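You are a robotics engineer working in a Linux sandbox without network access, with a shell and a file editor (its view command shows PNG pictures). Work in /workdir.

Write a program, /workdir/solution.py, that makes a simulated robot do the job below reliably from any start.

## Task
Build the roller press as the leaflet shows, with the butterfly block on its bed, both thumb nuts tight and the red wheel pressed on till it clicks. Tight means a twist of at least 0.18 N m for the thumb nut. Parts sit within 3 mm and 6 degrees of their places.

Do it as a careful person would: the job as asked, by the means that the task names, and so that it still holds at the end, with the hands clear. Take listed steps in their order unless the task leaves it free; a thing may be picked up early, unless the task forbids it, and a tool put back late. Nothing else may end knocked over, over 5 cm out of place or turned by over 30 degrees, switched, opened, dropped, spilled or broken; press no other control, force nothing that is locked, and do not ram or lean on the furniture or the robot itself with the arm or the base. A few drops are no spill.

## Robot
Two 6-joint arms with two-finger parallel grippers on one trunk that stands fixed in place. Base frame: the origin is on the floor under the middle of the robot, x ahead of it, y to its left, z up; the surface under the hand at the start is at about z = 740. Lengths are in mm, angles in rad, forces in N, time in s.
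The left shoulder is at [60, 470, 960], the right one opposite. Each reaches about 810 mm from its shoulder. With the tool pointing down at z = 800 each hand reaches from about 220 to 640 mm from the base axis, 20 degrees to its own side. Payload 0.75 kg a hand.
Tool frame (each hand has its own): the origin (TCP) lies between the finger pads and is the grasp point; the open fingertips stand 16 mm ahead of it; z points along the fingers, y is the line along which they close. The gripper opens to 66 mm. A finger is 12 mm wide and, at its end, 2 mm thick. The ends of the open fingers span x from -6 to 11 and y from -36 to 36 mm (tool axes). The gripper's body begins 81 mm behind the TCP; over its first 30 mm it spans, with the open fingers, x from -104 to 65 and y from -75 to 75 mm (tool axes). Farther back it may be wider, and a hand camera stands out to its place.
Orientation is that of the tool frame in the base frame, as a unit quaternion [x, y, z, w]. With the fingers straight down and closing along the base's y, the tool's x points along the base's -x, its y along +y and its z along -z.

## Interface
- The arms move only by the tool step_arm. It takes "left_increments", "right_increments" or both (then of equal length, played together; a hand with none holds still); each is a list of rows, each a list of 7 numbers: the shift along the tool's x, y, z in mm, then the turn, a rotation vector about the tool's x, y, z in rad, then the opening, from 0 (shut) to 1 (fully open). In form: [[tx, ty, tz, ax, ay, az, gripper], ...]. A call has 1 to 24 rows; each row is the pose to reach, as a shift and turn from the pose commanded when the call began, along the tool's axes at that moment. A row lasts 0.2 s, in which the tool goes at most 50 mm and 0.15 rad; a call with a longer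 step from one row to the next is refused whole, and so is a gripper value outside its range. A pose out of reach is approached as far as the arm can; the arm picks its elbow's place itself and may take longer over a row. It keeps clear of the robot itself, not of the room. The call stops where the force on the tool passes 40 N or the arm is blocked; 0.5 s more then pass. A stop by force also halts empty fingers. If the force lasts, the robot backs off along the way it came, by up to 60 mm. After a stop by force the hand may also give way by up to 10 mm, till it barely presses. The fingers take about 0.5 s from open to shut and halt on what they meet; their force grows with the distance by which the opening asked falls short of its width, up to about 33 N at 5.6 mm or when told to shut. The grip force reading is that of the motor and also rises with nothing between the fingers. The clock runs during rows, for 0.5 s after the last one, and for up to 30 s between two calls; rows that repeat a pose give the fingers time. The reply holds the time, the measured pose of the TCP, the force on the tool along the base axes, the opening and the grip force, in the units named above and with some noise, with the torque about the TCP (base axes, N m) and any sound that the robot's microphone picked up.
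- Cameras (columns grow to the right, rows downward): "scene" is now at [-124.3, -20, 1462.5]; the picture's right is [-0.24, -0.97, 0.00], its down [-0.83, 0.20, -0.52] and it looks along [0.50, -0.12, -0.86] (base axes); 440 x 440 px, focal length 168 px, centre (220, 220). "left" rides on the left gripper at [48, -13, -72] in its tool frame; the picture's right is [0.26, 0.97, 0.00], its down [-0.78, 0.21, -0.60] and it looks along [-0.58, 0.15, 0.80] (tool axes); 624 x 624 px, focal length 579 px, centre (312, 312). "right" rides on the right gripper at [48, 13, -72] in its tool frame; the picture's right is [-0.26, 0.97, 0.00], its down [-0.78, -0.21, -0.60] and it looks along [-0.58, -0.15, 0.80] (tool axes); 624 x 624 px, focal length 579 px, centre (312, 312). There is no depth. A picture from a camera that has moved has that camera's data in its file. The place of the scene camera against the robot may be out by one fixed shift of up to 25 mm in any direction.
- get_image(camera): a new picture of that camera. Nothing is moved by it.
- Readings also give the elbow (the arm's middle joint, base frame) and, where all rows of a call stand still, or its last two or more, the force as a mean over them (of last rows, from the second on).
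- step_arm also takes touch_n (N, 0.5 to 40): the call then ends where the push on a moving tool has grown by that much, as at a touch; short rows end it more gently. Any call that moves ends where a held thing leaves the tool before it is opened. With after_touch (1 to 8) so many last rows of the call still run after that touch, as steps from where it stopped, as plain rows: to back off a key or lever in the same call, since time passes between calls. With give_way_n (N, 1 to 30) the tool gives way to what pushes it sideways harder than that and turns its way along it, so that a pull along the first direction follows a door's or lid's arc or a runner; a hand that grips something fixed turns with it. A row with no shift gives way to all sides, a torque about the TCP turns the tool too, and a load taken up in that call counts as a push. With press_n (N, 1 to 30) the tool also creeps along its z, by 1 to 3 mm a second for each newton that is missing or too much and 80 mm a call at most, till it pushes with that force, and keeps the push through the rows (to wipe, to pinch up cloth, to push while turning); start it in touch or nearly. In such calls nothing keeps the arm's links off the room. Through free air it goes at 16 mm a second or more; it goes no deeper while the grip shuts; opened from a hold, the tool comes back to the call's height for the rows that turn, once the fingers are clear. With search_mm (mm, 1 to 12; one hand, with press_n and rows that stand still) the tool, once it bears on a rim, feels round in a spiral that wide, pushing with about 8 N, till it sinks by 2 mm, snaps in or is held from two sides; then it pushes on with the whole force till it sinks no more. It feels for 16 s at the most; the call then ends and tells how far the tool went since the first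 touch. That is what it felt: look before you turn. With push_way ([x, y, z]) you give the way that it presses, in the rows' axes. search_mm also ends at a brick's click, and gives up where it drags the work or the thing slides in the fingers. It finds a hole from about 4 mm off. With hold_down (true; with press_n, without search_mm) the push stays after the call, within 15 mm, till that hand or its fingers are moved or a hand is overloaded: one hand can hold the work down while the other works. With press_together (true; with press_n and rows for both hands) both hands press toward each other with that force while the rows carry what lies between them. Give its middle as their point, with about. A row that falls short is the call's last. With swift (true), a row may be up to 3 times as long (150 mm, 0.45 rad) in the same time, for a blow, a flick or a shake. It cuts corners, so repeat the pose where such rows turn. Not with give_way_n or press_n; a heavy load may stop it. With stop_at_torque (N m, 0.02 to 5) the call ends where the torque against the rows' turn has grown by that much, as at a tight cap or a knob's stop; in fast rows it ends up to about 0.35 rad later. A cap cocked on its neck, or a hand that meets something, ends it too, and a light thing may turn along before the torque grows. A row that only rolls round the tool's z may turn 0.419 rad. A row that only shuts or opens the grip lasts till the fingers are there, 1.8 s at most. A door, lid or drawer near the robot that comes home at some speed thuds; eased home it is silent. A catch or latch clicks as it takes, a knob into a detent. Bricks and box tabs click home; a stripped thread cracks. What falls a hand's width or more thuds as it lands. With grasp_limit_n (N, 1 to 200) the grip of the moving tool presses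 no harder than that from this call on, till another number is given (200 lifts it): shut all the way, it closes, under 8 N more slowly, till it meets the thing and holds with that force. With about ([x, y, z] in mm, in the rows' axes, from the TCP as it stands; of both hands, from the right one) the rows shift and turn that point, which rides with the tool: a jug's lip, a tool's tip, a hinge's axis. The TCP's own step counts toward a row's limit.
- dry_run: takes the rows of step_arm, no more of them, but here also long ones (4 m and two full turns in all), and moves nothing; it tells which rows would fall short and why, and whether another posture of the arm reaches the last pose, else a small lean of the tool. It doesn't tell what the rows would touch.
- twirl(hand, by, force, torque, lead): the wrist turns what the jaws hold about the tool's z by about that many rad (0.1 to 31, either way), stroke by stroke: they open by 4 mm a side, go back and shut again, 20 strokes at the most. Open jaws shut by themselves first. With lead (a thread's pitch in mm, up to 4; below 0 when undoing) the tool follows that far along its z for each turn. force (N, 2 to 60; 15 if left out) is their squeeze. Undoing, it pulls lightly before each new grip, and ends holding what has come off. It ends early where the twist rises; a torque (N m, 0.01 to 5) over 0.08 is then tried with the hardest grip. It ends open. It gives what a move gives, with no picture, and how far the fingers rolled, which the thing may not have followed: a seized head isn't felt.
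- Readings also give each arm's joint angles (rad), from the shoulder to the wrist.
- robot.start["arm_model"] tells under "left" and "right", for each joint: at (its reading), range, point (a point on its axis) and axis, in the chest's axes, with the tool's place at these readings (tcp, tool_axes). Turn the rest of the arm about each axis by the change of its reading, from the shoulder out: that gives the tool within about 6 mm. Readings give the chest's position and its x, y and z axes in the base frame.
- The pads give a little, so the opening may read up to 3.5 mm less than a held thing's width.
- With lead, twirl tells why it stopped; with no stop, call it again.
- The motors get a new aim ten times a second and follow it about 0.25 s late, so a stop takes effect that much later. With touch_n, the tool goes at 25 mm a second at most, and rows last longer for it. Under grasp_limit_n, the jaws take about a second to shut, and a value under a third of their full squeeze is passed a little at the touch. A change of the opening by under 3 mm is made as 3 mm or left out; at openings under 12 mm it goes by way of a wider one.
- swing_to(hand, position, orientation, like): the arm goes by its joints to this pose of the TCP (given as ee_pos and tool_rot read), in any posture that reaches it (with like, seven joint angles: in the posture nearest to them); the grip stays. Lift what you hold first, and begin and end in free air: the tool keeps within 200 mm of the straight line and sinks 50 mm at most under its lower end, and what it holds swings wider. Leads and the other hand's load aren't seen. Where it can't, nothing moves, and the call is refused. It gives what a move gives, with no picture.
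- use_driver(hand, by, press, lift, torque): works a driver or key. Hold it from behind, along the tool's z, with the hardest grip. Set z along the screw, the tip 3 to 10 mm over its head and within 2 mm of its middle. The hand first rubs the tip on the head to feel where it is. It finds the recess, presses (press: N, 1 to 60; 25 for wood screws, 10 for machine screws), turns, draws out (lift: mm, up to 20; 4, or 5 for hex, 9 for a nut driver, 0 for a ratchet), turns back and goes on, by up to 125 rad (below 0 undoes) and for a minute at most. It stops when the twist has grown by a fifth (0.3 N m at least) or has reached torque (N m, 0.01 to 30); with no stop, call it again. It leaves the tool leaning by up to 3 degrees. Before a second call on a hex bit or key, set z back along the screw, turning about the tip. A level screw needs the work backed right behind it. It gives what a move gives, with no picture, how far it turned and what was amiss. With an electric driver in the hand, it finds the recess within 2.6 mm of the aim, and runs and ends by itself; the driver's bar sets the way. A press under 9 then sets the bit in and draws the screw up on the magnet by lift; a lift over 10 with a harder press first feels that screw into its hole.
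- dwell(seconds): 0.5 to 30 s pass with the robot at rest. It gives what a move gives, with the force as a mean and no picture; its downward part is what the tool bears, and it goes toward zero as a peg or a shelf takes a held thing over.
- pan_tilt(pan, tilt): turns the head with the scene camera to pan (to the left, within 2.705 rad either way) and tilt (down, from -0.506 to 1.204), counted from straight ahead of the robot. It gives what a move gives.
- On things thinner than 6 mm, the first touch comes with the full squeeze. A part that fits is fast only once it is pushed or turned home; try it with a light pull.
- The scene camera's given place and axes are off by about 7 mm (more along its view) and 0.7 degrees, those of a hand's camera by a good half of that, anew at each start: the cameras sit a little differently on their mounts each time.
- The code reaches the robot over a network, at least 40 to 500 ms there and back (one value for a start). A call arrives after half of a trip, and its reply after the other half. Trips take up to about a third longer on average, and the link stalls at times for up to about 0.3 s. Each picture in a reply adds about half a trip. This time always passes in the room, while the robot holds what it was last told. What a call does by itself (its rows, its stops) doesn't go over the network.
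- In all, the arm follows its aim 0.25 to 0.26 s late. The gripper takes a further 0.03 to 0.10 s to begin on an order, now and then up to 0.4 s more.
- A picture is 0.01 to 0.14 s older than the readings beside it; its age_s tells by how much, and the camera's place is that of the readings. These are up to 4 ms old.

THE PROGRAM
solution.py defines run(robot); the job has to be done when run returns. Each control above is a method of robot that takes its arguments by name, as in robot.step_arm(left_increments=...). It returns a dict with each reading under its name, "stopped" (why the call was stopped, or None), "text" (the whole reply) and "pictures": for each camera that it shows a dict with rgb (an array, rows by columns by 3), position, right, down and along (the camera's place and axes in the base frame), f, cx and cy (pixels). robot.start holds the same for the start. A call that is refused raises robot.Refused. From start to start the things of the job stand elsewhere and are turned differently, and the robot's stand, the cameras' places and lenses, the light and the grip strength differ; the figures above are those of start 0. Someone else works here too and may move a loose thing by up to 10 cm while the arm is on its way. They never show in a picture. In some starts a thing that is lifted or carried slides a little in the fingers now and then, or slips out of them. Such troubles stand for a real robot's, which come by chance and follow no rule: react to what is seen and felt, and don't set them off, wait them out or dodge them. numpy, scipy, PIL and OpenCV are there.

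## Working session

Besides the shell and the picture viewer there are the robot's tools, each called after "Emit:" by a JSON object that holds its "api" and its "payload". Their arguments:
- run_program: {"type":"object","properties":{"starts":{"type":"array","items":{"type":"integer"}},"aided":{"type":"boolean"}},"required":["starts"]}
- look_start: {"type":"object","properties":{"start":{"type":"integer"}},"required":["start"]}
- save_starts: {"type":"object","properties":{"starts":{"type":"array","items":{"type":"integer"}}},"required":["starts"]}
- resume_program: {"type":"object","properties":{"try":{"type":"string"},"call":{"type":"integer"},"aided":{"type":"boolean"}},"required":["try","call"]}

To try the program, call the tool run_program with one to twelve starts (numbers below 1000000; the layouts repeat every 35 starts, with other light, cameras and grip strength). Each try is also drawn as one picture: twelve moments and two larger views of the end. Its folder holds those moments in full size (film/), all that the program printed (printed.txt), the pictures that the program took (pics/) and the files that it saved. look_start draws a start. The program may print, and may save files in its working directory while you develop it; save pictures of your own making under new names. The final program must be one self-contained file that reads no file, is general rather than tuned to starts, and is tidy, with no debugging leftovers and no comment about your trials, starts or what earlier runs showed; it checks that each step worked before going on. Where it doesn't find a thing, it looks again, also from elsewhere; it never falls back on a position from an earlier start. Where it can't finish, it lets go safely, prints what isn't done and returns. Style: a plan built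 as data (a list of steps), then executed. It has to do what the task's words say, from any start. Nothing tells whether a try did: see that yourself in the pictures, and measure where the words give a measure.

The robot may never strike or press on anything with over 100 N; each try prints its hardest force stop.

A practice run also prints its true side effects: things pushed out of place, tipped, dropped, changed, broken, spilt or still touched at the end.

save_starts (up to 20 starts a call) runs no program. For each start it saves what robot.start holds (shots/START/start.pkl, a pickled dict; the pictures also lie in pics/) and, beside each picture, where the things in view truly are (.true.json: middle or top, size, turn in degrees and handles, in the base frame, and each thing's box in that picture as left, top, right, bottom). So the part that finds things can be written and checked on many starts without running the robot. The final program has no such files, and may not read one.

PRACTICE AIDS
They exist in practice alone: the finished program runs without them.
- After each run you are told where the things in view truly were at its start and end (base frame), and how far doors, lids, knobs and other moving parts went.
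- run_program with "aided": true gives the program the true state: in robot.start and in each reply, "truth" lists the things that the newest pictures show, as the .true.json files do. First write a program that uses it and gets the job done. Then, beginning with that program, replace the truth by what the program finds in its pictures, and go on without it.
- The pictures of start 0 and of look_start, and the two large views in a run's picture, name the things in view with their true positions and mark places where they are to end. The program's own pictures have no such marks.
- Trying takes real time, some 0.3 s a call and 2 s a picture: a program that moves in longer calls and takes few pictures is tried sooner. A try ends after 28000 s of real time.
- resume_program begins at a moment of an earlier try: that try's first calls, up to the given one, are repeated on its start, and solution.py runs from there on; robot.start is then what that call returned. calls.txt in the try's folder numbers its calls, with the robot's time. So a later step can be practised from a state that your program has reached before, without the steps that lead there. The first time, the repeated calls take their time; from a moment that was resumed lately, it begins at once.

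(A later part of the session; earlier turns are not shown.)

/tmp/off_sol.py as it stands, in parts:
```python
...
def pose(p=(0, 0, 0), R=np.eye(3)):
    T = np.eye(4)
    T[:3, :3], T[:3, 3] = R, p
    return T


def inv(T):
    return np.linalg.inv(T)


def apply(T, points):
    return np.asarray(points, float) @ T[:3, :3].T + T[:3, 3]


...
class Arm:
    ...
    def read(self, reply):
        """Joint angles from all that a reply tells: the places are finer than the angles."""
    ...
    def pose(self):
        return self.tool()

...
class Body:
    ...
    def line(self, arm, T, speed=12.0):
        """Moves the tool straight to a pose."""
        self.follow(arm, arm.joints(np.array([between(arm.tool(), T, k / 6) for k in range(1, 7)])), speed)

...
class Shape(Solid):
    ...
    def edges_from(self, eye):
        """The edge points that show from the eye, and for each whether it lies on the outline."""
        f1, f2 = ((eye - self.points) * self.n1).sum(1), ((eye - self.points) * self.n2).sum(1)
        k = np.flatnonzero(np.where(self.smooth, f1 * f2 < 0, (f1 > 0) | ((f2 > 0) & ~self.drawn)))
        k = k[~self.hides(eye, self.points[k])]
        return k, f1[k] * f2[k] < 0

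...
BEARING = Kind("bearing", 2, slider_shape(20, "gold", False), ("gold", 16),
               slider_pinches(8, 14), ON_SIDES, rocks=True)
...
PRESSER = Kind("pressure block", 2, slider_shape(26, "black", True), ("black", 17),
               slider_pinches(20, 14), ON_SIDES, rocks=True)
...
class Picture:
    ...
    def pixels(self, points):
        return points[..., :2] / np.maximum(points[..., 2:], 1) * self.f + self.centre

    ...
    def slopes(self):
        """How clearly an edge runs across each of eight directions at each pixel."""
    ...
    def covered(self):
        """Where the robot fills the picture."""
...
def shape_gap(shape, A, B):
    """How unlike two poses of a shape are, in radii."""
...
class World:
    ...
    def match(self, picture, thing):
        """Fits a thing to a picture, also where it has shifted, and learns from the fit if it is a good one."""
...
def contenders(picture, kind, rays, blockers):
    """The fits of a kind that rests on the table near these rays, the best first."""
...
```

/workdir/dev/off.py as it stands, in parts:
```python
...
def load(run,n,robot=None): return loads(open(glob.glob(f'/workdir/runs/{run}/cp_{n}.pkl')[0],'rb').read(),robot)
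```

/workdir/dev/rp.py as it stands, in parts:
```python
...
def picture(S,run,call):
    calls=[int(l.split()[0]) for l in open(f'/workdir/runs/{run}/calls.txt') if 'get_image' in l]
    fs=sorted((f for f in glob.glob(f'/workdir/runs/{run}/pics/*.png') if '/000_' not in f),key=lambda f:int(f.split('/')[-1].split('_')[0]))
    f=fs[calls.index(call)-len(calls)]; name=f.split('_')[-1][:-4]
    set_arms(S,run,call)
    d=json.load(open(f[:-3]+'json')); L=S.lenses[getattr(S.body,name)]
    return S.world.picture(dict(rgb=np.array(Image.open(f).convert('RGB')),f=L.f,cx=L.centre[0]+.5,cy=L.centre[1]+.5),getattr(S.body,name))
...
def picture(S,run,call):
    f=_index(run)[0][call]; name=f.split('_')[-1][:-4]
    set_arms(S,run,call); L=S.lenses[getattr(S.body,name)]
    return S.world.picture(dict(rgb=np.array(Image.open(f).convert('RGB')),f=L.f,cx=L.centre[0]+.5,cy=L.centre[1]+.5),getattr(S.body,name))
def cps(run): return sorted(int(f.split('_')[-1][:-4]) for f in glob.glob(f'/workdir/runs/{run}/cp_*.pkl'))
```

View /tmp/a.png

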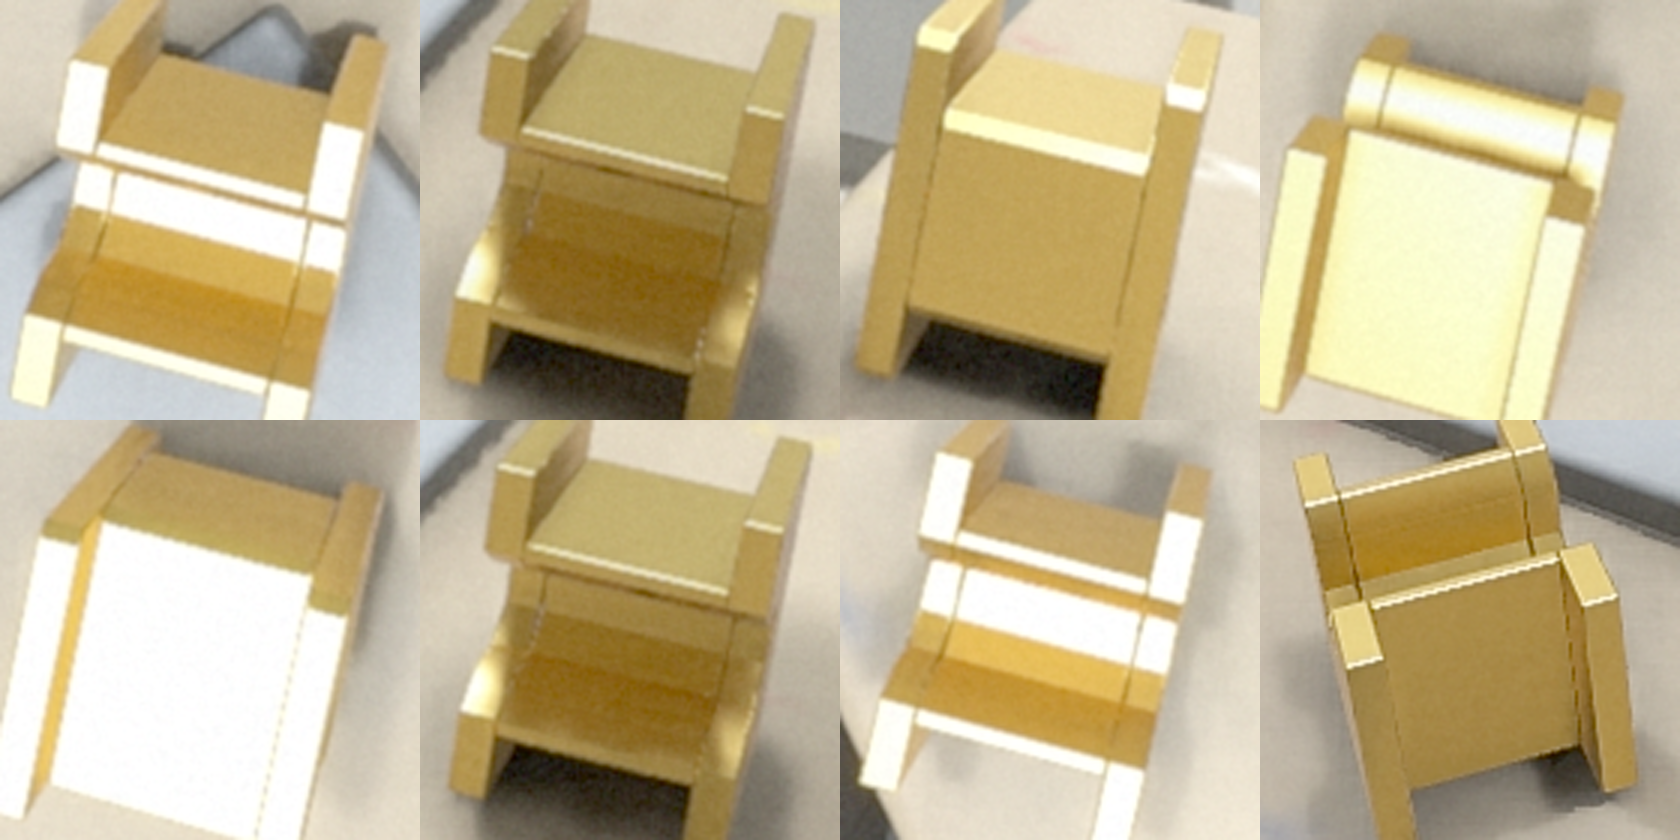

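```bash
cd /workdir/dev && cat off.py; cat > /tmp/t.py <<'E'
exec(open('rp.py').read())
import re,ast,pickle
def accounts(pic,shape,T,blockers):
    inside=np.zeros(pic.rgb.shape[:2],np.uint8); lines=inside.copy()
    for piece in shape.pieces: cv2.fillConvexPoly(inside,cv2.convexHull(pic.pixels(apply(T,piece)).round().astype(np.int32)),1)
    k,_=shape.edges_from(inv(T)[:3,3])
    for a,b in zip(*(pic.pixels(apply(T,shape.points[k]+s*shape.along[k])).round().astype(int) for s in (-.8,.8))): cv2.line(lines,tuple(map(int,a)),tuple(map(int,b)),1,1)
    inside=cv2.erode(inside,np.ones((7,7)))>0
    inside&=~pic.covered()
    busy=np.max(pic.slopes(),axis=0)**2*inside
    d=cv2.distanceTransform(1-lines,cv2.DIST_L2,3)
    scale=pic.f/apply(T,shape.middle)[2]
    un=(busy*(d>1.5+0.5*scale)).sum()
    return un/scale, busy.sum()/scale
rows=[]
for run in [f'030_start{n}' for n in (35,37,39,43,45,46,49,52,55,61,65,68)]:
    log=open(f'/workdir/runs/{run}/log.txt').read().split('\n'); C=cps(run); cur=None
    for l in log:
        m=re.match(r'\[(\d+) \d+\]\s+exam (bearing|pressure block) e(\d+).* u\d+ (.*)',l)
        if not m or 'off' in l: continue
        call=int(m[1]); kind=BEARING if m[2]=='bearing' else PRESSER; v=np.array(m[4].split(),float)
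        cp=max([c for c in C if c<=call]+[C[0]])
        if cp!=cur: S=load(run,cp); cur=cp
        T=pose(v[:3],Rotation.from_euler('xyz',v[3:],degrees=True).as_matrix())
        pic=picture(S,run,call); Cm=pic.pose()
        ray=apply(inv(Cm)@T,kind.patch); fits=contenders(pic,kind,[ray/ray[2]],pic.covers)
        out=[];seen=[]
        for f in fits:
            R=(Cm@f.T)[:3,:3]; zz=R[2]
            lie='U' if zz[2]>.8 else 'D' if zz[2]<-.8 else 'X' if abs(zz[0])>.7 else 'Y'
            if any(min(shape_gap(kind.shape,f.T@tw,o) for tw in kind.twins)<.22 for o in seen): continue
            seen.append(f.T); un,tot=accounts(pic,kind.shape,f.T,pic.covers)
            out.append((lie,round(f.quality,2),round(un),round(tot)))
        print(run[9:],call,m[2][:4],'bel',int(v[3]),int(v[4]),'|',' '.join(f'{a}{b*100:.0f}:{c}/{d}' for a,b,c,d in out[:5]),flush=True)
E
timeout 550 python3 - < /tmp/t.py
```

```text
"""Offline: exec the current dev build and load a checkpoint:  exec(open('off.py').read()); S=load('018',125)"""
import glob,os,sys
os.environ["OPENBLAS_NUM_THREADS"]="1"
import build as _b
_b.build('geo belief arm body shape parts sight world reach layout scout hands job x_dev'.split(),out='/tmp/off_sol.py')
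exec(compile(open('/tmp/off_sol.py').read(),'/tmp/off_sol.py','exec'))
def load(run,n,robot=None): return loads(open(glob.glob(f'/workdir/runs/{run}/cp_{n}.pkl')[0],'rb').read(),robot)
35 199 bear bel 0 0 | U70:42/381 U47:57/329 U44:122/284 U38:120/276
35 203 bear bel 0 0 | U70:48/345 D67:233/366 U48:124/304 U33:154/279
35 220 bear bel 0 0 | U70:38/348 D65:261/368
35 226 bear bel 0 0 | U76:59/348 D72:279/359
35 260 bear bel 179 0 | U74:61/358 D71:257/380 U45:209/422
35 277 bear bel 90 0 | D44:179/287 U43:156/310 U41:160/263 U27:162/252
35 284 bear bel 176 0 | D54:136/232 U52:121/230 U46:171/281 U43:122/227 U40:189/279
35 289 bear bel 89 0 | Y64:110/343 Y62:52/328 U42:93/180 U33:128/272
35 294 bear bel 91 1 | Y72:7/185 Y63:6/183 D47:104/196 U31:114/219 U25:51/175
35 299 bear bel 91 0 | Y65:59/244 D47:183/305 U45:159/328 U42:177/264
35 321 bear bel 0 0 | U75:52/364 D71:287/385
35 325 bear bel 0 0 | U69:63/235 D65:110/242 U47:134/280
35 724 pres bel 0 0 | U75:121/186 D53:54/178 Y49:100/270 U46:149/243 Y46:97/249
35 766 pres bel 0 0 | U72:55/119 Y50:97/168 Y50:98/186 U36:78/135
37 302 bear bel 0 0 | U83:68/314 D82:294/334 Y42:268/373
37 348 bear bel 1 -28 | U68:51/272 U30:119/321
37 365 bear bel 0 -1 | U72:43/337 D68:272/358 U41:178/374
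37 369 bear bel 1 0 | U61:46/243 D57:115/255 Y43:123/213 X34:215/335
37 821 pres bel 1 0 | U70:62/133 D50:25/131 Y50:76/185 U43:87/141
37 861 pres bel 17 0 | U73:91/159 U52:95/123 U38:93/179 U35:118/213
39 195 bear bel 0 0 | U71:25/224 D66:80/226
39 275 bear bel -10 -10 | U77:27/331 U32:172/386
39 293 bear bel 0 0 | U78:26/321 D76:259/342 U41:175/338
39 298 bear bel 0 0 | 
39 334 bear bel 0 0 | U80:37/344 U55:66/287 U40:60/258 U32:108/298
39 352 bear bel 0 0 | U83:35/364
39 356 bear bel 0 0 | U80:45/305 D78:270/325 Y39:261/389
43 357 bear bel -13 -6 | U74:56/226 D64:149/220
45 197 bear bel -12 -8 | 
45 236 bear bel 0 0 | U85:44/323 D81:300/346
45 281 bear bel 0 0 | U66:61/216 D61:98/220 U46:102/168
45 616 pres bel 0 0 | U76:65/118 D53:36/118 Y49:104/215 U38:82/110
45 656 pres bel 0 0 | U78:149/192 U62:145/179 Y58:165/323 U47:161/278
46 198 bear bel 0 0 | U78:67/308 D71:285/328
46 230 bear bel 13 -16 | U80:76/273 U61:91/295 U17:167/348
46 554 pres bel 0 0 | U73:122/197 D59:58/188 U50:126/224 Y44:115/241
46 606 pres bel 0 0 | U71:91/146 D55:47/145 U54:79/170 Y42:80/179
49 188 bear bel 0 0 | U73:45/306 D69:162/326
49 224 bear bel 0 0 | U73:37/328 U51:54/272 U50:41/256 U35:109/255
49 241 bear bel 0 0 | U74:51/364 D64:247/377 U48:76/296 U43:73/311 U41:147/361
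49 246 bear bel 0 0 | D83:308/358 U80:74/336 Y40:337/436
49 597 pres bel 0 0 | U71:123/170 Y64:166/274 Y50:168/280
49 639 pres bel 0 0 | U45:183/248 U32:53/62 U21:44/81 U13:26/57 U13:55/96
52 247 bear bel -12 18 | U67:61/344 U48:70/326 U42:211/346
52 281 bear bel -178 0 | U67:25/231 D62:87/228 U56:105/214
52 298 bear bel 89 0 | Y71:110/417 Y64:159/421 D52:269/345 U41:168/352 U36:215/412
52 301 bear bel 89 0 | Y73:101/351 Y71:138/362 D55:224/338 U46:193/306 U38:113/224
52 586 pres bel 1 0 | U70:56/103 Y49:77/179 U45:94/147 U35:65/94
52 630 pres bel 0 0 | U71:74/92 D51:49/91 U50:87/112 Y41:88/160
55 183 bear bel -1 0 | U69:31/252 D65:148/270 U44:58/164 U36:71/247 U33:55/175
55 200 bear bel -1 0 | U74:41/259 D74:193/278 U45:108/252 Y40:177/267
55 207 bear bel 0 0 | U78:56/319 D76:299/340 Y48:289/393
55 244 bear bel -1 20 | U75:67/353 U29:169/358
55 262 bear bel -1 0 | U76:60/340 D73:256/364 U46:136/276 U45:86/338
55 270 bear bel 0 0 | U76:54/318 D70:297/338
55 565 pres bel 0 0 | U74:99/145 Y47:109/218 U43:132/187
55 607 pres bel 0 0 | Y65:114/203 U62:106/156 Y44:111/207 U39:122/182
61 197 bear bel 179 -1 | U59:81/267 Y55:232/362 U50:128/196 X46:96/258
61 214 bear bel 90 0 | Y71:36/312 Y63:61/276 U30:76/201 U28:92/225 U20:54/221
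61 218 bear bel 90 0 | Y71:37/268 Y64:63/274 U38:124/230 U28:82/224 U21:103/244
61 236 bear bel 0 0 | U68:57/128 U64:13/177 D62:43/169 U48:100/160
61 241 bear bel 0 0 | U75:35/336 D72:263/355 U38:145/323
61 258 bear bel 0 0 | U69:39/347 D63:269/372 U39:123/324 U39:187/369
61 263 bear bel 0 0 | U83:55/335 D83:311/358
61 300 bear bel 179 1 | U60:15/222 D56:70/214 U45:97/163
61 318 bear bel 90 0 | Y70:152/358 Y68:106/350 D51:228/328 U46:198/306 U38:117/217
61 323 bear bel 92 0 | Y77:11/213 Y64:27/213 D55:178/240 U41:56/153 U37:127/251
61 329 bear bel 91 0 | Y67:108/368 Y64:156/370 D46:259/372 U36:119/221 U35:263/398
61 346 bear bel -2 0 | U66:15/187 D64:77/192 X40:107/276 U39:111/172
61 350 bear bel -2 0 | 
61 360 bear bel 0 0 | U72:35/236 U51:138/216 X42:214/285
61 661 pres bel 0 0 | U70:28/59 Y47:76/131 Y43:76/130 U40:52/93
61 708 pres bel 0 0 | U73:134/194 Y50:154/311 U32:168/212
65 241 bear bel 0 0 | U68:55/191 D65:140/214
65 244 bear bel 0 0 | U81:37/320 D76:302/342
65 278 bear bel 0 -25 | U72:39/316 U32:109/348
65 297 bear bel 1 0 | U65:37/323 D59:231/344 U44:81/264 U37:94/263 U33:152/288
65 301 bear bel 1 0 | U66:33/270 D62:123/284 U52:81/219
65 668 pres bel 0 0 | U55:135/181 Y40:127/286 U38:186/252
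65 717 pres bel 53 89 | X80:31/159 X57:55/175 X56:192/336 U22:358/533 U16:394/523
65 735 pres bel 0 0 | 
65 737 pres bel 0 0 | U62:118/168 U47:86/194 U46:109/219
68 254 bear bel 0 0 | U80:45/297 D75:268/317 U38:86/335
68 272 bear bel 0 0 | U84:65/314 D83:291/336 Y51:274/386
68 277 bear bel 0 0 | U75:52/312 D75:264/330 Y31:289/404
68 609 pres bel -17 0 | U71:72/150 U51:118/174 Y49:92/243 U34:179/211
68 680 pres bel 0 0 | U69:38/65 D54:20/75 U45:84/110
```

```bash
cd /workdir/runs && grep -h "out of reach\|blocked" 0{27,28,29,30}_start*/log.txt | grep -v TROUBLE | cut -c1-420 | sed 's/^\[[0-9]* [0-9]*\]//' | awk '{k=$0; gsub(/[0-9.]+/,"",k); if (c[k]++<3) print}' | head -30
```

```text
 step_arm {}  right hand out of reach, approached as far as the arm can: row 6 (row 6: the arm would meet the robot's body; short by 4.0 mm and 0.017 rad)
 step_arm {}  right hand out of reach, approached as far as the arm can: row 2 (row 2: the arm would meet the robot's body; short by 4.0 mm and 0.0 rad)
 step_arm {}  right hand out of reach, approached as far as the arm can: row 3 (row 3: the arm would meet the other arm; short by 6.0 mm and 0.017 rad)
 step_arm {}  right hand out of reach, approached as far as the arm can: row 1 (row 1: the arm can't take that pose from this posture; short by 0.0 mm and 0.087 rad)
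 step_arm {} STOP:stopped in row 3 (left hand): the arm was blocked; the commanded pose is now the measured one stops so far: 1|stopped in row 3 (left hand): the arm was blocked; the commanded pose is now the measured one
 step_arm {}  left hand out of reach, approached as far as the arm can: row 4 (row 4: the arm would meet the other arm; short by 3.0 mm and 0.0 rad)
 step_arm {}  left hand out of reach, approached as far as the arm can: row 1 (row 1: the arm would meet the other arm; short by 11.0 mm and 0.017 rad)
 step_arm {}  left hand out of reach, approached as far as the arm can: row 1 (row 1: the arm would meet the other arm; short by 14.0 mm and 0.017 rad)
 step_arm {} STOP:stopped in row 4 (left hand): the arm was blocked (arm near the other arm); the commanded pose is now the measured one stops so far: 1|stopped in row 4 (left hand): the arm was blocked (arm near the other arm); the commanded pose is now the measured one
 step_arm {}  left hand out of reach, approached as far as the arm can: row 3 (row 3: the arm would meet the other arm; short by 3.0 mm and 0.0 rad)|heard: snap
 step_arm {}  right hand out of reach, approached as far as the arm can: row 2 (row 2: the arm would meet the robot's body; short by 6.0 mm and 0.0 rad)
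 step_arm {} STOP:stopped in row 1 (left hand): the arm was blocked (arm near the other arm); the commanded pose is now the measured one stops so far: 1|stopped in row 1 (left hand): the arm was blocked (arm near the other arm); the commanded pose is now the measured one
```

```bash
cd /workdir/dev && for s in 35 37 39 43 45 46 49 52 55 61 65 68; do echo "== $s"; grep -h "TROUBLE" ../runs/030_start$s/log.txt | cut -c1-110 | awk '{k=$0; sub(/^[^]]*\]/,"",k); if (c[k]++<2) print}'; done
```

```text
== 35
[199 413] TROUBLE the bearing lies otherwise than it seemed
[284 587] TROUBLE the bearing lies otherwise than it seemed
[310 652] TROUBLE the bearing has slid in the fingers
[403 821] TROUBLE a pose is out of reach
[559 1070] TROUBLE stopped in row 5 (right hand): the held thing left the tool; the commanded pose is now the 
[582 1113] TROUBLE stopped in row 5 (right hand): the held thing left the tool; the commanded pose is now the 
[673 1260] TROUBLE no way to grip the top roller
[1298 2197] TROUBLE the wheel lies otherwise than it seemed
[1453 2380] TROUBLE the wheel does not go in
[1596 2548] TROUBLE the wheel does not go in
== 37
[646 1029] TROUBLE the bed is not where it was
[1526 2293] TROUBLE the wheel does not go in
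[1669 2446] TROUBLE the wheel does not go in
== 39
[219 417] TROUBLE a pose is out of reach
[298 547] TROUBLE the bearing is not where it was
[436 746] TROUBLE the bearing does not sit right
[475 806] TROUBLE stopped in row 11 (right hand): the force on the tool passed its limit at 46 N (the readings
[611 1032] TROUBLE no bearing is to be seen
[684 1150] TROUBLE no bearing is to be seen
== 43
[389 828] TROUBLE no room to put the bearing in
[390 830] TROUBLE no room to put the bearing in
== 45
[197 408] TROUBLE the bearing is not where it was
[1300 2060] TROUBLE the wheel does not go in
[1456 2233] TROUBLE the wheel does not go in
== 46
[518 808] TROUBLE the top roller does not sit right
== 49
[1084 1789] TROUBLE stopped in row 4 (right hand): the held thing left the tool; the commanded pose is now the
[1183 1959] TROUBLE the arm fell short of its pose
[1191 1970] TROUBLE stopped in row 6 (left hand): the force on the tool passed its limit at 40 N (the readings
[1211 2010] TROUBLE the base has moved
[1279 2118] TROUBLE stopped in row 4 (left hand): the force on the tool passed its limit at 40 N (the readings
[1281 2121] TROUBLE stopped in row 4 (left hand): the force on the tool passed its limit at 40 N (the readings
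[1290 2142] TROUBLE stopped in row 6 (left hand): the force on the tool passed its limit at 40 N (the readings
== 52
[93 212] TROUBLE the arm fell short of its pose
[570 1040] TROUBLE the top roller does not sit right
[1296 2076] TROUBLE the wheel does not go in
[1439 2236] TROUBLE the wheel does not go in
== 55
[1059 1652] TROUBLE stopped in row 2 (left hand): the held thing left the tool; the commanded pose is now the 
[1188 1832] TROUBLE the wheel lies otherwise than it seemed
[1217 1893] TROUBLE the wheel lies otherwise than it seemed
== 61
[323 639] TROUBLE the bearing lies otherwise than it seemed
[350 703] TROUBLE the bearing is not where it was
[484 912] TROUBLE a pose is out of the left arm's reach
[702 1272] TROUBLE the arm fell short of its pose
[741 1339] TROUBLE the pressure block does not sit right
[1266 2107] TROUBLE stopped in row 1 (left hand): the arm was blocked (arm near the other arm); the commanded 
== 65
[131 262] TROUBLE stopped in row 6 (left hand): the held thing left the tool; the commanded pose is now the me
[208 396] TROUBLE the bearing is not where it was
[398 723] TROUBLE the bed rest is not where it was
[700 1173] TROUBLE the pressure block does not sit right
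[770 1289] TROUBLE the pressure block does not sit right
[777 1299] TROUBLE no way to grip the pressure block
[813 1353] TROUBLE no way to grip the pressure block
== 68
[169 374] TROUBLE stopped in row 5 (left hand): the held thing left the tool; the commanded pose is now the me
[642 1101] TROUBLE the pressure block does not sit right
[734 1254] TROUBLE stopped in row 8 (right hand): the held thing left the tool; the commanded pose is now the 
[844 1433] TROUBLE no bridge is to be seen
[917 1555] TROUBLE no bridge is to be seen
```

```bash
cd /workdir/dev && for s in 35 37 39 43 45 46 49 52 55 61 65 68; do echo "== $s"; grep -h "DRAG\|SITED\|take .* base" ../runs/030_start$s/log.txt | cut -c1-120 | sed 's/ 742.0 -*0.0 -*0.0//g; s/ 74[12].[0-9] -*0.[0-9] -*0.[0-9]//g' | tr '\n' ';'; echo; done
```

```text
== 35
[87 198] DRAG 553.0 -71.7 178.7 to 381.3 -80.1 81.0;[87 198] take right base lean 10 w 13.5 553.0 -71.7 178.7;[125 282] SITED 383.4 -86.1 79.5;[355 728] SITED 382.5 -86.2 79.5;
== 37
[87 183] DRAG 448.0 4.8 178.2 to 319.3 -22.7 90.0;[87 183] take left base lean 10 w 13.5 448.0 4.8 178.2;[124 268] DRAG 321.6 -51.3 108.8 to 318.9 -23.2 90.0;[124 268] take right base lean 0 w 13.5 321.6 -51.3 108.8;[147 320] DRAG 324.0 -44.2 106.1 to 318.3 -22.4 90.0;[147 320] take right base lean 0 w 13.5 324.0 -44.2 106.1;[170 370] DRAG 324.2 -44.3 106.2 to 318.2 -22.6 90.0;[170 370] take right base lean 0 w 13.5 324.2 -44.3 106.2;[193 422] DRAG 323.7 -44.2 106.1 to 318.1 -22.4 90.0;[193 422] take right base lean 0 w 13.5 323.7 -44.2 106.1;[216 473] SITED 324.1 -44.0 106.1;[400 730] SITED 324.3 -43.2 106.2;
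== 39
[90 196] DRAG 503.9 -51.4 -39.3 to 346.8 -32.7 -81.0;[90 196] take right base lean 0 w 13.5 503.9 -51.4 -39.3;[124 265] SITED 349.9 -35.1 -81.6;
== 43
[54 132] DRAG 528.4 -38.7 157.1 to 434.5 -0.6 -72.0;[54 132] take right base lean 10 w 13.5 528.4 -38.7 157.1;[82 204] DRAG 518.3 -14.2 -160.0 to 434.2 -0.3 -72.0;[82 204] take right base lean 10 w 13.5 518.3 -14.2 -160.0;[104 256] DRAG 517.7 -14.7 -159.9 to 434.0 0.2 -72.0;[104 256] take right base lean 10 w 13.5 517.7 -14.7 -159.9;[124 299] DRAG 517.2 -16.2 -158.8 to 434.0 0.5 -72.0;[124 299] take left base lean 20 w 13.5 517.2 -16.2 -158.8;[144 343] DRAG 513.3 -16.5 -154.8 to 434.1 0.5 -72.0;[144 343] take right base lean 10 w 13.5 513.3 -16.5 -154.8;[165 393] DRAG 514.0 -16.5 -154.3 to 434.3 0.4 -72.0;[165 393] take left base lean 20 w 13.5 514.0 -16.5 -154.3;[185 442] DRAG 514.2 -17.1 -154.4 to 434.4 0.5 -72.0;[185 442] take right base lean 10 w 13.5 514.2 -17.1 -154.4;[205 492] DRAG 514.0 -17.4 -154.8 to 434.4 0.3 -72.0;[205 492] take right base lean 10 w 13.5 514.0 -17.4 -154.8;[225 536] DRAG 514.9 -16.7 -153.4 to 434.4 0.3 -72.0;[225 536] take left base lean 20 w 13.5 514.9 -16.7 -153.4;[245 584] DRAG 515.2 -17.3 -153.4 to 434.4 0.3 -72.0;[245 584] take left base lean 20 w 13.5 515.2 -17.3 -153.4;[266 632] SITED 515.2 -17.2 -153.4;
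== 45
[88 197] DRAG 407.0 -23.7 -179.3 to 335.8 -29.4 99.0;[88 197] take right base lean 0 w 13.5 407.0 -23.7 -179.3;[120 274] SITED 337.8 -29.7 99.7;[315 602] SITED 339.0 -29.4 99.8;
== 46
[87 178] DRAG 467.4 -83.6 111.5 to 321.9 -19.7 90.0;[87 178] take right base lean 0 w 13.5 467.4 -83.6 111.5;[118 240] SITED 336.9 -28.4 88.4;[263 456] SITED 336.5 -28.8 88.5;
== 49
[87 199] DRAG 430.8 -73.7 83.9 to 337.9 -65.0 81.0;[87 199] take right base lean 0 w 13.5 430.8 -73.7 83.9;[112 254] SITED 342.7 -68.0 79.5;[278 541] SITED 342.6 -68.0 79.5;
== 52
[69 162] DRAG 514.0 -37.3 65.8 to 331.0 -23.8 99.0;[69 162] take right base lean 20 w 13.5 514.0 -37.3 65.8;[107 240] DRAG 316.8 -21.4 97.3 to 330.9 -23.8 99.0;[107 240] take right base lean 0 w 13.5 316.8 -21.4 97.3;[130 295] DRAG 319.8 -20.6 99.5 to 330.8 -24.0 99.0;[130 295] take right base lean 0 w 13.5 319.8 -20.6 99.5;[151 352] DRAG 320.1 -20.6 99.5 to 330.7 -24.1 99.0;[151 352] take right base lean 0 w 13.5 320.1 -20.6 99.5;[172 405] SITED 319.6 -20.6 99.4;[333 675] SITED 320.6 -21.3 99.5;
== 55
[76 171] DRAG 393.2 -160.9 -157.7 to 305.0 -93.8 -90.0;[76 171] take right base lean 0 w 13.5 393.2 -160.9 -157.7;[111 246] SITED 308.0 -86.6 -98.0;[300 575] SITED 306.3 -87.0 -97.9;
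== 61
[88 194] DRAG 466.4 -55.1 164.3 to 305.0 -42.4 90.0;[88 194] take right base lean 0 w 13.5 466.4 -55.1 164.3;[122 267] SITED 331.1 -81.1 89.8;[392 772] SITED 330.2 -81.9 90.0;
== 65
[57 126] DRAG 488.8 -115.7 110.4 to 339.3 -133.8 81.0;[57 126] take right base lean 0 w 13.5 488.8 -115.7 110.4;[86 186] SITED 338.9 -129.1 81.8;[332 607] SITED 338.7 -128.4 81.8;
== 68
[80 188] DRAG 477.2 -54.6 -136.0 to 328.2 -41.5 99.0;[80 188] take right base lean 10 w 13.5 477.2 -54.6 -136.0;[121 282] SITED 336.3 -28.2 104.2;[310 607] SITED 336.5 -28.4 104.2;
```

```bash
cd /workdir/dev && cat lg.sh; for a in "46 500 530" "52 548 582" "68 622 660" "61 718 760"; do set -- $a; echo "=== $1"; awk -v a=$2 -v b=$3 '{n=substr($1,2)+0} n>=a && n<=b' ../runs/030_start$1/log.txt | grep -v CHECKP | sed 's/base e[0-9]* p[0-9]* s[0-9]* u[0-9]* | //; s/ p[0-9]* / /g' | cut -c1-125; done
```

```text
# lg.sh RUN_startN 'from-pattern' 'to-pattern' [grep -v pattern] [lines]
awk "/$2/{f=1} f{print} f&&/${3:-ZZZZ}/{exit}" /workdir/runs/$1/log.txt | grep -v "${4:-ZZZZ}" | sed "s/; the commanded.*measured one//g; s/\['//; s/'\]//; s/-0\.0\b/0/g; s/ 0\.0/ 0/g; s/  */ /g" | cut -c1-${W:-150} | head -${5:-60}
=== 46
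[500 794]    adv ['off 2.9 0.7 17.2 -0.3 -0.2 -0.1'] F -4.0 6.1 -0.7 w 28.9
[501 794]   see r top r e69 s72 u4 off 1.1 0.7 17.8 -0.3 -0.0 -0.0
[502 794]   see l top r e67 s76 u3 off 2.1 0.7 17.1 -0.2 -0.1 0.1
[502 794]   ENTERED top roller 0.0 0.0 0.0
[503 796]    bring -0.5 ['off 2.9 0.7 0.2 -0.1 -0.3 -0.0'] F -3.7 6.7 6.4 w 28.9
[504 796]   see r top r e74 s55 u1 off 2.8 0.8 0.8 -0.1 0.8 0.1
[505 796]   see l top r e84 s55 u5 off 4.1 1.2 -0.2 -0.1 0.5 0.0
[507 800]    bring 2.824880381228255 ['off 1.2 0.6 0.5 -0.1 0.1 -0.0'] F -5.6 8.4 -0.5 w 28.9
[508 800]   see r top r e74 s48 u1 off 0.5 0.7 0.8 -0.1 0.3 0.1
[509 800]   see l top r e76 s64 u2 off 1.0 0.9 0.4 -0.4 0.1 0.1
[510 801]    bring -0.5 ['off -1.5 -0.2 0.2 -0.4 0.1 -0.1'] F -5.2 8.8 1.5 w 28.9
[511 801]   see r top r e71 s51 u1 off -2.0 -0.6 0.7 -0.4 0.5 0.0
[512 801]   see l top r e70 s71 u1 off -1.2 -0.5 0.1 -0.4 0.3 0.0
[512 801] release ['off -1.2 -0.5 0.1 -0.4 0.3 0.0'] F -5.2 8.8 1.5 w 28.9
[517 808]   see r top r e75 s67 u2 off -3.1 -1.7 1.0 -0.5 0.9 -0.0
[518 808]   see l top r e79 s68 u4 off -2.0 -1.5 0.2 -0.3 0.5 -0.2
[518 808] TROUBLE the top roller does not sit right
[519 810] STEP 9 top roller
[524 817]   see l top r e77 s86 u1 off -3.1 -1.9 0.2 -0.3 -0.6 0.2
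[525 817]   see r top r e74 s66 u5 off -3.1 -1.8 0.2 -0.3 -0.4 -0.1
[525 817] BEHOLD False 2 0.77
[525 817] take right top roller lean 1 w 30 338.0 -32.0 828.1 -0.3 -0.4 88.3
[528 825]   see r top r e84 s63 u7 off -3.2 -1.8 0.2 -0.3 -0.2 -0.2
[530 827]   see r top r e75 s71 u5 off -3.2 -1.8 0.2 -0.3 0.0 -0.2
=== 52
[551 1019]   see l top r e73 s67 u3 off 0.2 -0.1 37.8 -0.1 -0.4 -0.0
[554 1026]   see r top r e68 s83 u9 off -1.0 0.1 37.0 -0.2 -0.1 -0.0
[555 1026]   see l top r e74 s67 u1 off -1.0 0.0 37.1 -0.2 -0.1 0.0
[555 1026]   attend eyes 2 q -1.1 0.7 1.1 -0.0 1.1 0.4
[556 1028]    bring 33 ['off -0.1 0.3 33.5 -0.2 -0.2 0.0'] F -0.3 -0.8 1.8 w 29.1
[557 1028]   see r top r e73 s85 u6 off -0.0 0.3 33.5 -0.2 -0.0 0.0
[558 1028]   see l top r e73 s67 u1 off 0.1 0.3 33.4 -0.2 -0.1 0.1
[559 1030]    adv ['off 0.0 -0.3 21.3 -0.2 0.0 0.2'] F 0.5 -0.9 2.1 w 29.1
[560 1030]   see r top r e69 s75 u2 off -1.7 0.0 21.3 -0.2 0.0 -0.0
[561 1030]   see l top r e73 s67 u3 off -0.5 -0.1 20.5 -0.2 -0.1 0.1
[561 1030]   ENTERED top roller 0.0 0.0 0.0
[562 1033]    bring -0.5 ['off 0.5 -0.2 0.0 -0.3 -0.2 0.2'] F -0.6 1.1 2.2 w 29.1
[563 1033]   see r top r e74 s56 u2 off 0.2 -0.1 1.0 -0.3 1.1 0.2
[564 1033]   see l top r e75 s63 u10 off 1.5 0.0 0.1 -0.3 0.4 0.2
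[564 1033] release ['off 1.5 0.0 0.1 -0.3 0.4 0.2'] F -0.6 1.1 2.2 w 29.1
[569 1040]   see r top r e77 s74 u2 off 1.5 -0.4 0.8 -0.2 0.9 0.2
[570 1040]   see l top r e89 s58 u7 off 2.5 -0.3 0.1 -0.1 0.4 0.1
[570 1040] TROUBLE the top roller does not sit right
[571 1042] STEP 9 top roller
[576 1050]   see l top r e85 s71 u1 off 1.7 -0.3 0.6 -0.1 -0.8 0.4
[577 1050]   see r top r e74 s76 u4 off 1.4 -0.4 0.2 -0.1 -0.5 0.2
[577 1050] BEHOLD True 2 0.85
[577 1050] DONE top roller off 1.4 -0.4 0.2 -0.1 -0.5 0.2
[577 1050] STEP 7 bed
[582 1057]   see l bed e83 s53 u0 off 0.4 0.0 0.1 -0.6 -0.5 0.4
=== 68
[622 1076]   see r press e66 s83 u0 off 0.5 0.2 42.9 -0.5 -0.1 0.0
[626 1086]   see l cheek e87 s67 u1 | press e81 s74 u10 off 1.1 -0.8 43.4 -0.7 -0.0 0.0
[627 1086]   see r cheek e83 s23 u1 | press e68 s84 u7 off 1.4 -0.4 43.4 -0.3 -0.1 0.0
[627 1086]   attend eyes 2 q 1.1 0.8 0.8 -0.0 1.5 0.8
[628 1088]    bring 35 ['off 0.0 -0.3 34.8 0.1 0.0 -0.0'] F 0.4 1.5 2.5 w 20.4
[629 1088]   see l cheek e83 s60 u1 | press e77 s80 u4 off 0.1 -0.4 34.6 -0.0 0.1 -0.0
[630 1088]   see r cheek e78 s27 u1 | press e61 s84 u4 off 0.3 0.1 34.6 0.1 0.1 -0.0
[631 1090]    adv ['off 0.5 0.2 24.1 0.1 -0.0 0.0'] F 0.0 1.3 3.5 w 20.4
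[632 1090]   see l cheek e88 s53 u1 | press e72 s62 u3 off 0.1 -1.0 23.8 -1.4 0.5 0.1
[633 1090]   SLID 0.37->0.64
[633 1090]   see r cheek e62 s28 u3 | press e64 s76 u0 off 0.0 -0.5 22.1 0.7 -0.1 -0.1
[633 1090]   ENTERED pressure block 0.0 0.0 0.0
[634 1094]    bring 8.5 ['off -0.0 0.2 7.0 0.3 0.2 -0.1'] F -0.9 -2.6 1.1 w 20.4
[635 1094]   see l cheek e90 s48 u5 | press e77 s50 u4 off -0.1 -1.4 7.9 -2.3 0.3 -0.5
[636 1094]   SLID 0.38->0.66
[636 1094]   see r cheek e66 s36 u4 | press e66 s63 u1 off 0.1 0.1 7.0 0.5 0.2 -0.2
[636 1094] release ['off 0.1 0.1 7.0 0.5 0.2 -0.2'] F -0.9 -2.6 1.1 w 20.4
[641 1101]   SHOVED pressure block 0.45->0.77
[641 1101]   see l cheek e75 s57 u2 | press e77 s72 u2 off -0.3 -1.4 4.6 -4.0 0.2 0.3
[642 1101]   see r cheek e75 s26 u5 | press e77 s78 u3 off -0.1 -0.7 5.1 -3.5 0.0 0.2
[642 1101] TROUBLE the pressure block does not sit right
[643 1103] STEP 10 pressure block
[650 1116]   see l cheek e82 s50 u1 | press e74 s51 u0 off -0.5 -0.7 5.3 -3.4 0.7 0.7
[651 1116]   see r cheek e89 s53 u3 | press e85 s80 u2 off -0.2 -0.4 5.3 -3.4 0.4 0.1
[651 1116] BEHOLD False 2 0.85
[651 1116] take left pressure block lean 47 w 21 324.6 16.1 827.2 -3.0 0.4 104.1
[654 1126]   see l press e68 s79 u6 off -0.1 -0.4 5.2 -3.1 0.0 -0.1
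[656 1129]   see l press e66 s70 u3 off -0.1 -0.3 5.2 -2.9 0.1 -0.1
[659 1133]   took 20.2 2.1 -0.4 3.4 0.2 -0.3 -0.3
=== 61
[721 1314]   see r press e63 s85 u2 off 0.9 -0.4 42.8 -1.0 0.6 -0.2
[725 1324]   see l cheek e75 s56 u3 | press e73 s64 u10 off -0.6 0.0 41.7 -0.8 0.7 -0.1
[726 1324]   see r cheek e74 s41 u3 | press e62 s86 u2 off -0.1 0.9 41.8 -0.9 0.7 -0.2
[726 1324]   attend eyes 2 q 1.0 0.3 1.7 -0.2 1.0 -2.0
[727 1326]    bring 35 ['off 0.1 0.6 35.4 -0.0 0.0 -0.1'] F 0.1 0.1 3.3 w 20.4
[728 1326]   see l cheek e73 s52 u2 | press e70 s67 u8 off -0.0 0.6 35.5 -0.0 -0.0 -0.1
[729 1326]   see r cheek e73 s48 u6 | press e62 s95 u3 off -0.1 0.4 35.3 0.0 -0.1 -0.3
[730 1329]    adv ['off -0.5 -1.0 23.6 -0.1 -0.1 -0.3'] F 0.1 1.1 1.7 w 20.4
[731 1329]   see l cheek e74 s43 u1 | press e73 s59 u12 off 0.5 -0.2 23.1 1.5 -1.2 1.8
[732 1329]   SHOVED cheek 0.57->0.71
[732 1329]   see r cheek e71 s39 u0 | press e51 s94 u15 off 0.0 1.1 23.2 1.7 -0.9 0.3
[732 1329]   ENTERED pressure block 0.0 0.0 0.0
[733 1332]    bring 8.5 ['off 0.6 0.8 8.7 -0.1 -0.1 0.2'] F 0.1 1.3 2.0 w 20.4
[734 1332]   see l cheek e79 s36 u0 | press e63 s42 u1 off 0.6 0.9 8.7 0.7 -0.7 0.2
[735 1332]   see r cheek e61 s41 u5 | press e55 s78 u19 off 0.6 -0.4 8.6 -0.7 -0.7 -0.3
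[735 1332] release ['off 0.6 -0.4 8.6 -0.7 -0.7 -0.3'] F 0.1 1.3 2.0 w 20.4
[740 1339]   see l cheek e80 s50 u1 | press e60 s37 u10 off -0.1 -0.7 0.0 -1.0 0.5 3.0
[741 1339]   SHOVED pressure block 0.64->0.76
[741 1339]   see r cheek e72 s34 u6 | press e76 s74 u1 off -0.4 2.2 -0.2 2.0 0.6 0.2
[741 1339] TROUBLE the pressure block does not sit right
[742 1341] STEP 11 pressure block
[747 1350]   see l cheek e81 s49 u1 | press e65 s65 u5 off 0.3 1.1 1.6 0.1 1.1 1.8
[748 1350]   see r cheek e72 s55 u4 | press e63 s52 u5 off -0.2 0.4 0.4 0.9 0.6 1.2
[748 1350] BEHOLD True 2 0.65
[748 1350] DONE pressure block off -0.2 0.4 0.4 0.9 0.6 1.2
[748 1350] STEP 9 top roller
[753 1357]   see l top r e92 s50 u1 off 1.8 0.9 1.5 -0.3 -1.1 0.7
[754 1357]   see r top r e74 s48 u11 off 1.3 0.2 0.8 -0.3 -0.3 0.0
[754 1357] BEHOLD True 2 0.92
[754 1357] DONE top roller off 1.3 0.2 0.8 -0.3 -0.3 0.0
[754 1357] STEP 12 bridge
[754 1357] take right bridge lean 0 w 50 451.9 -380.8 752.9 0.0 0.4 -179.8
[756 1364]   exam bridge e85 s60 u6 451.8 -380.9 753.1 0.1 0.3 -179.8
[758 1366]   see r bridg e85 s62 u3 451.8 -380.9 753.3 0.1 0.2 -179.8
```

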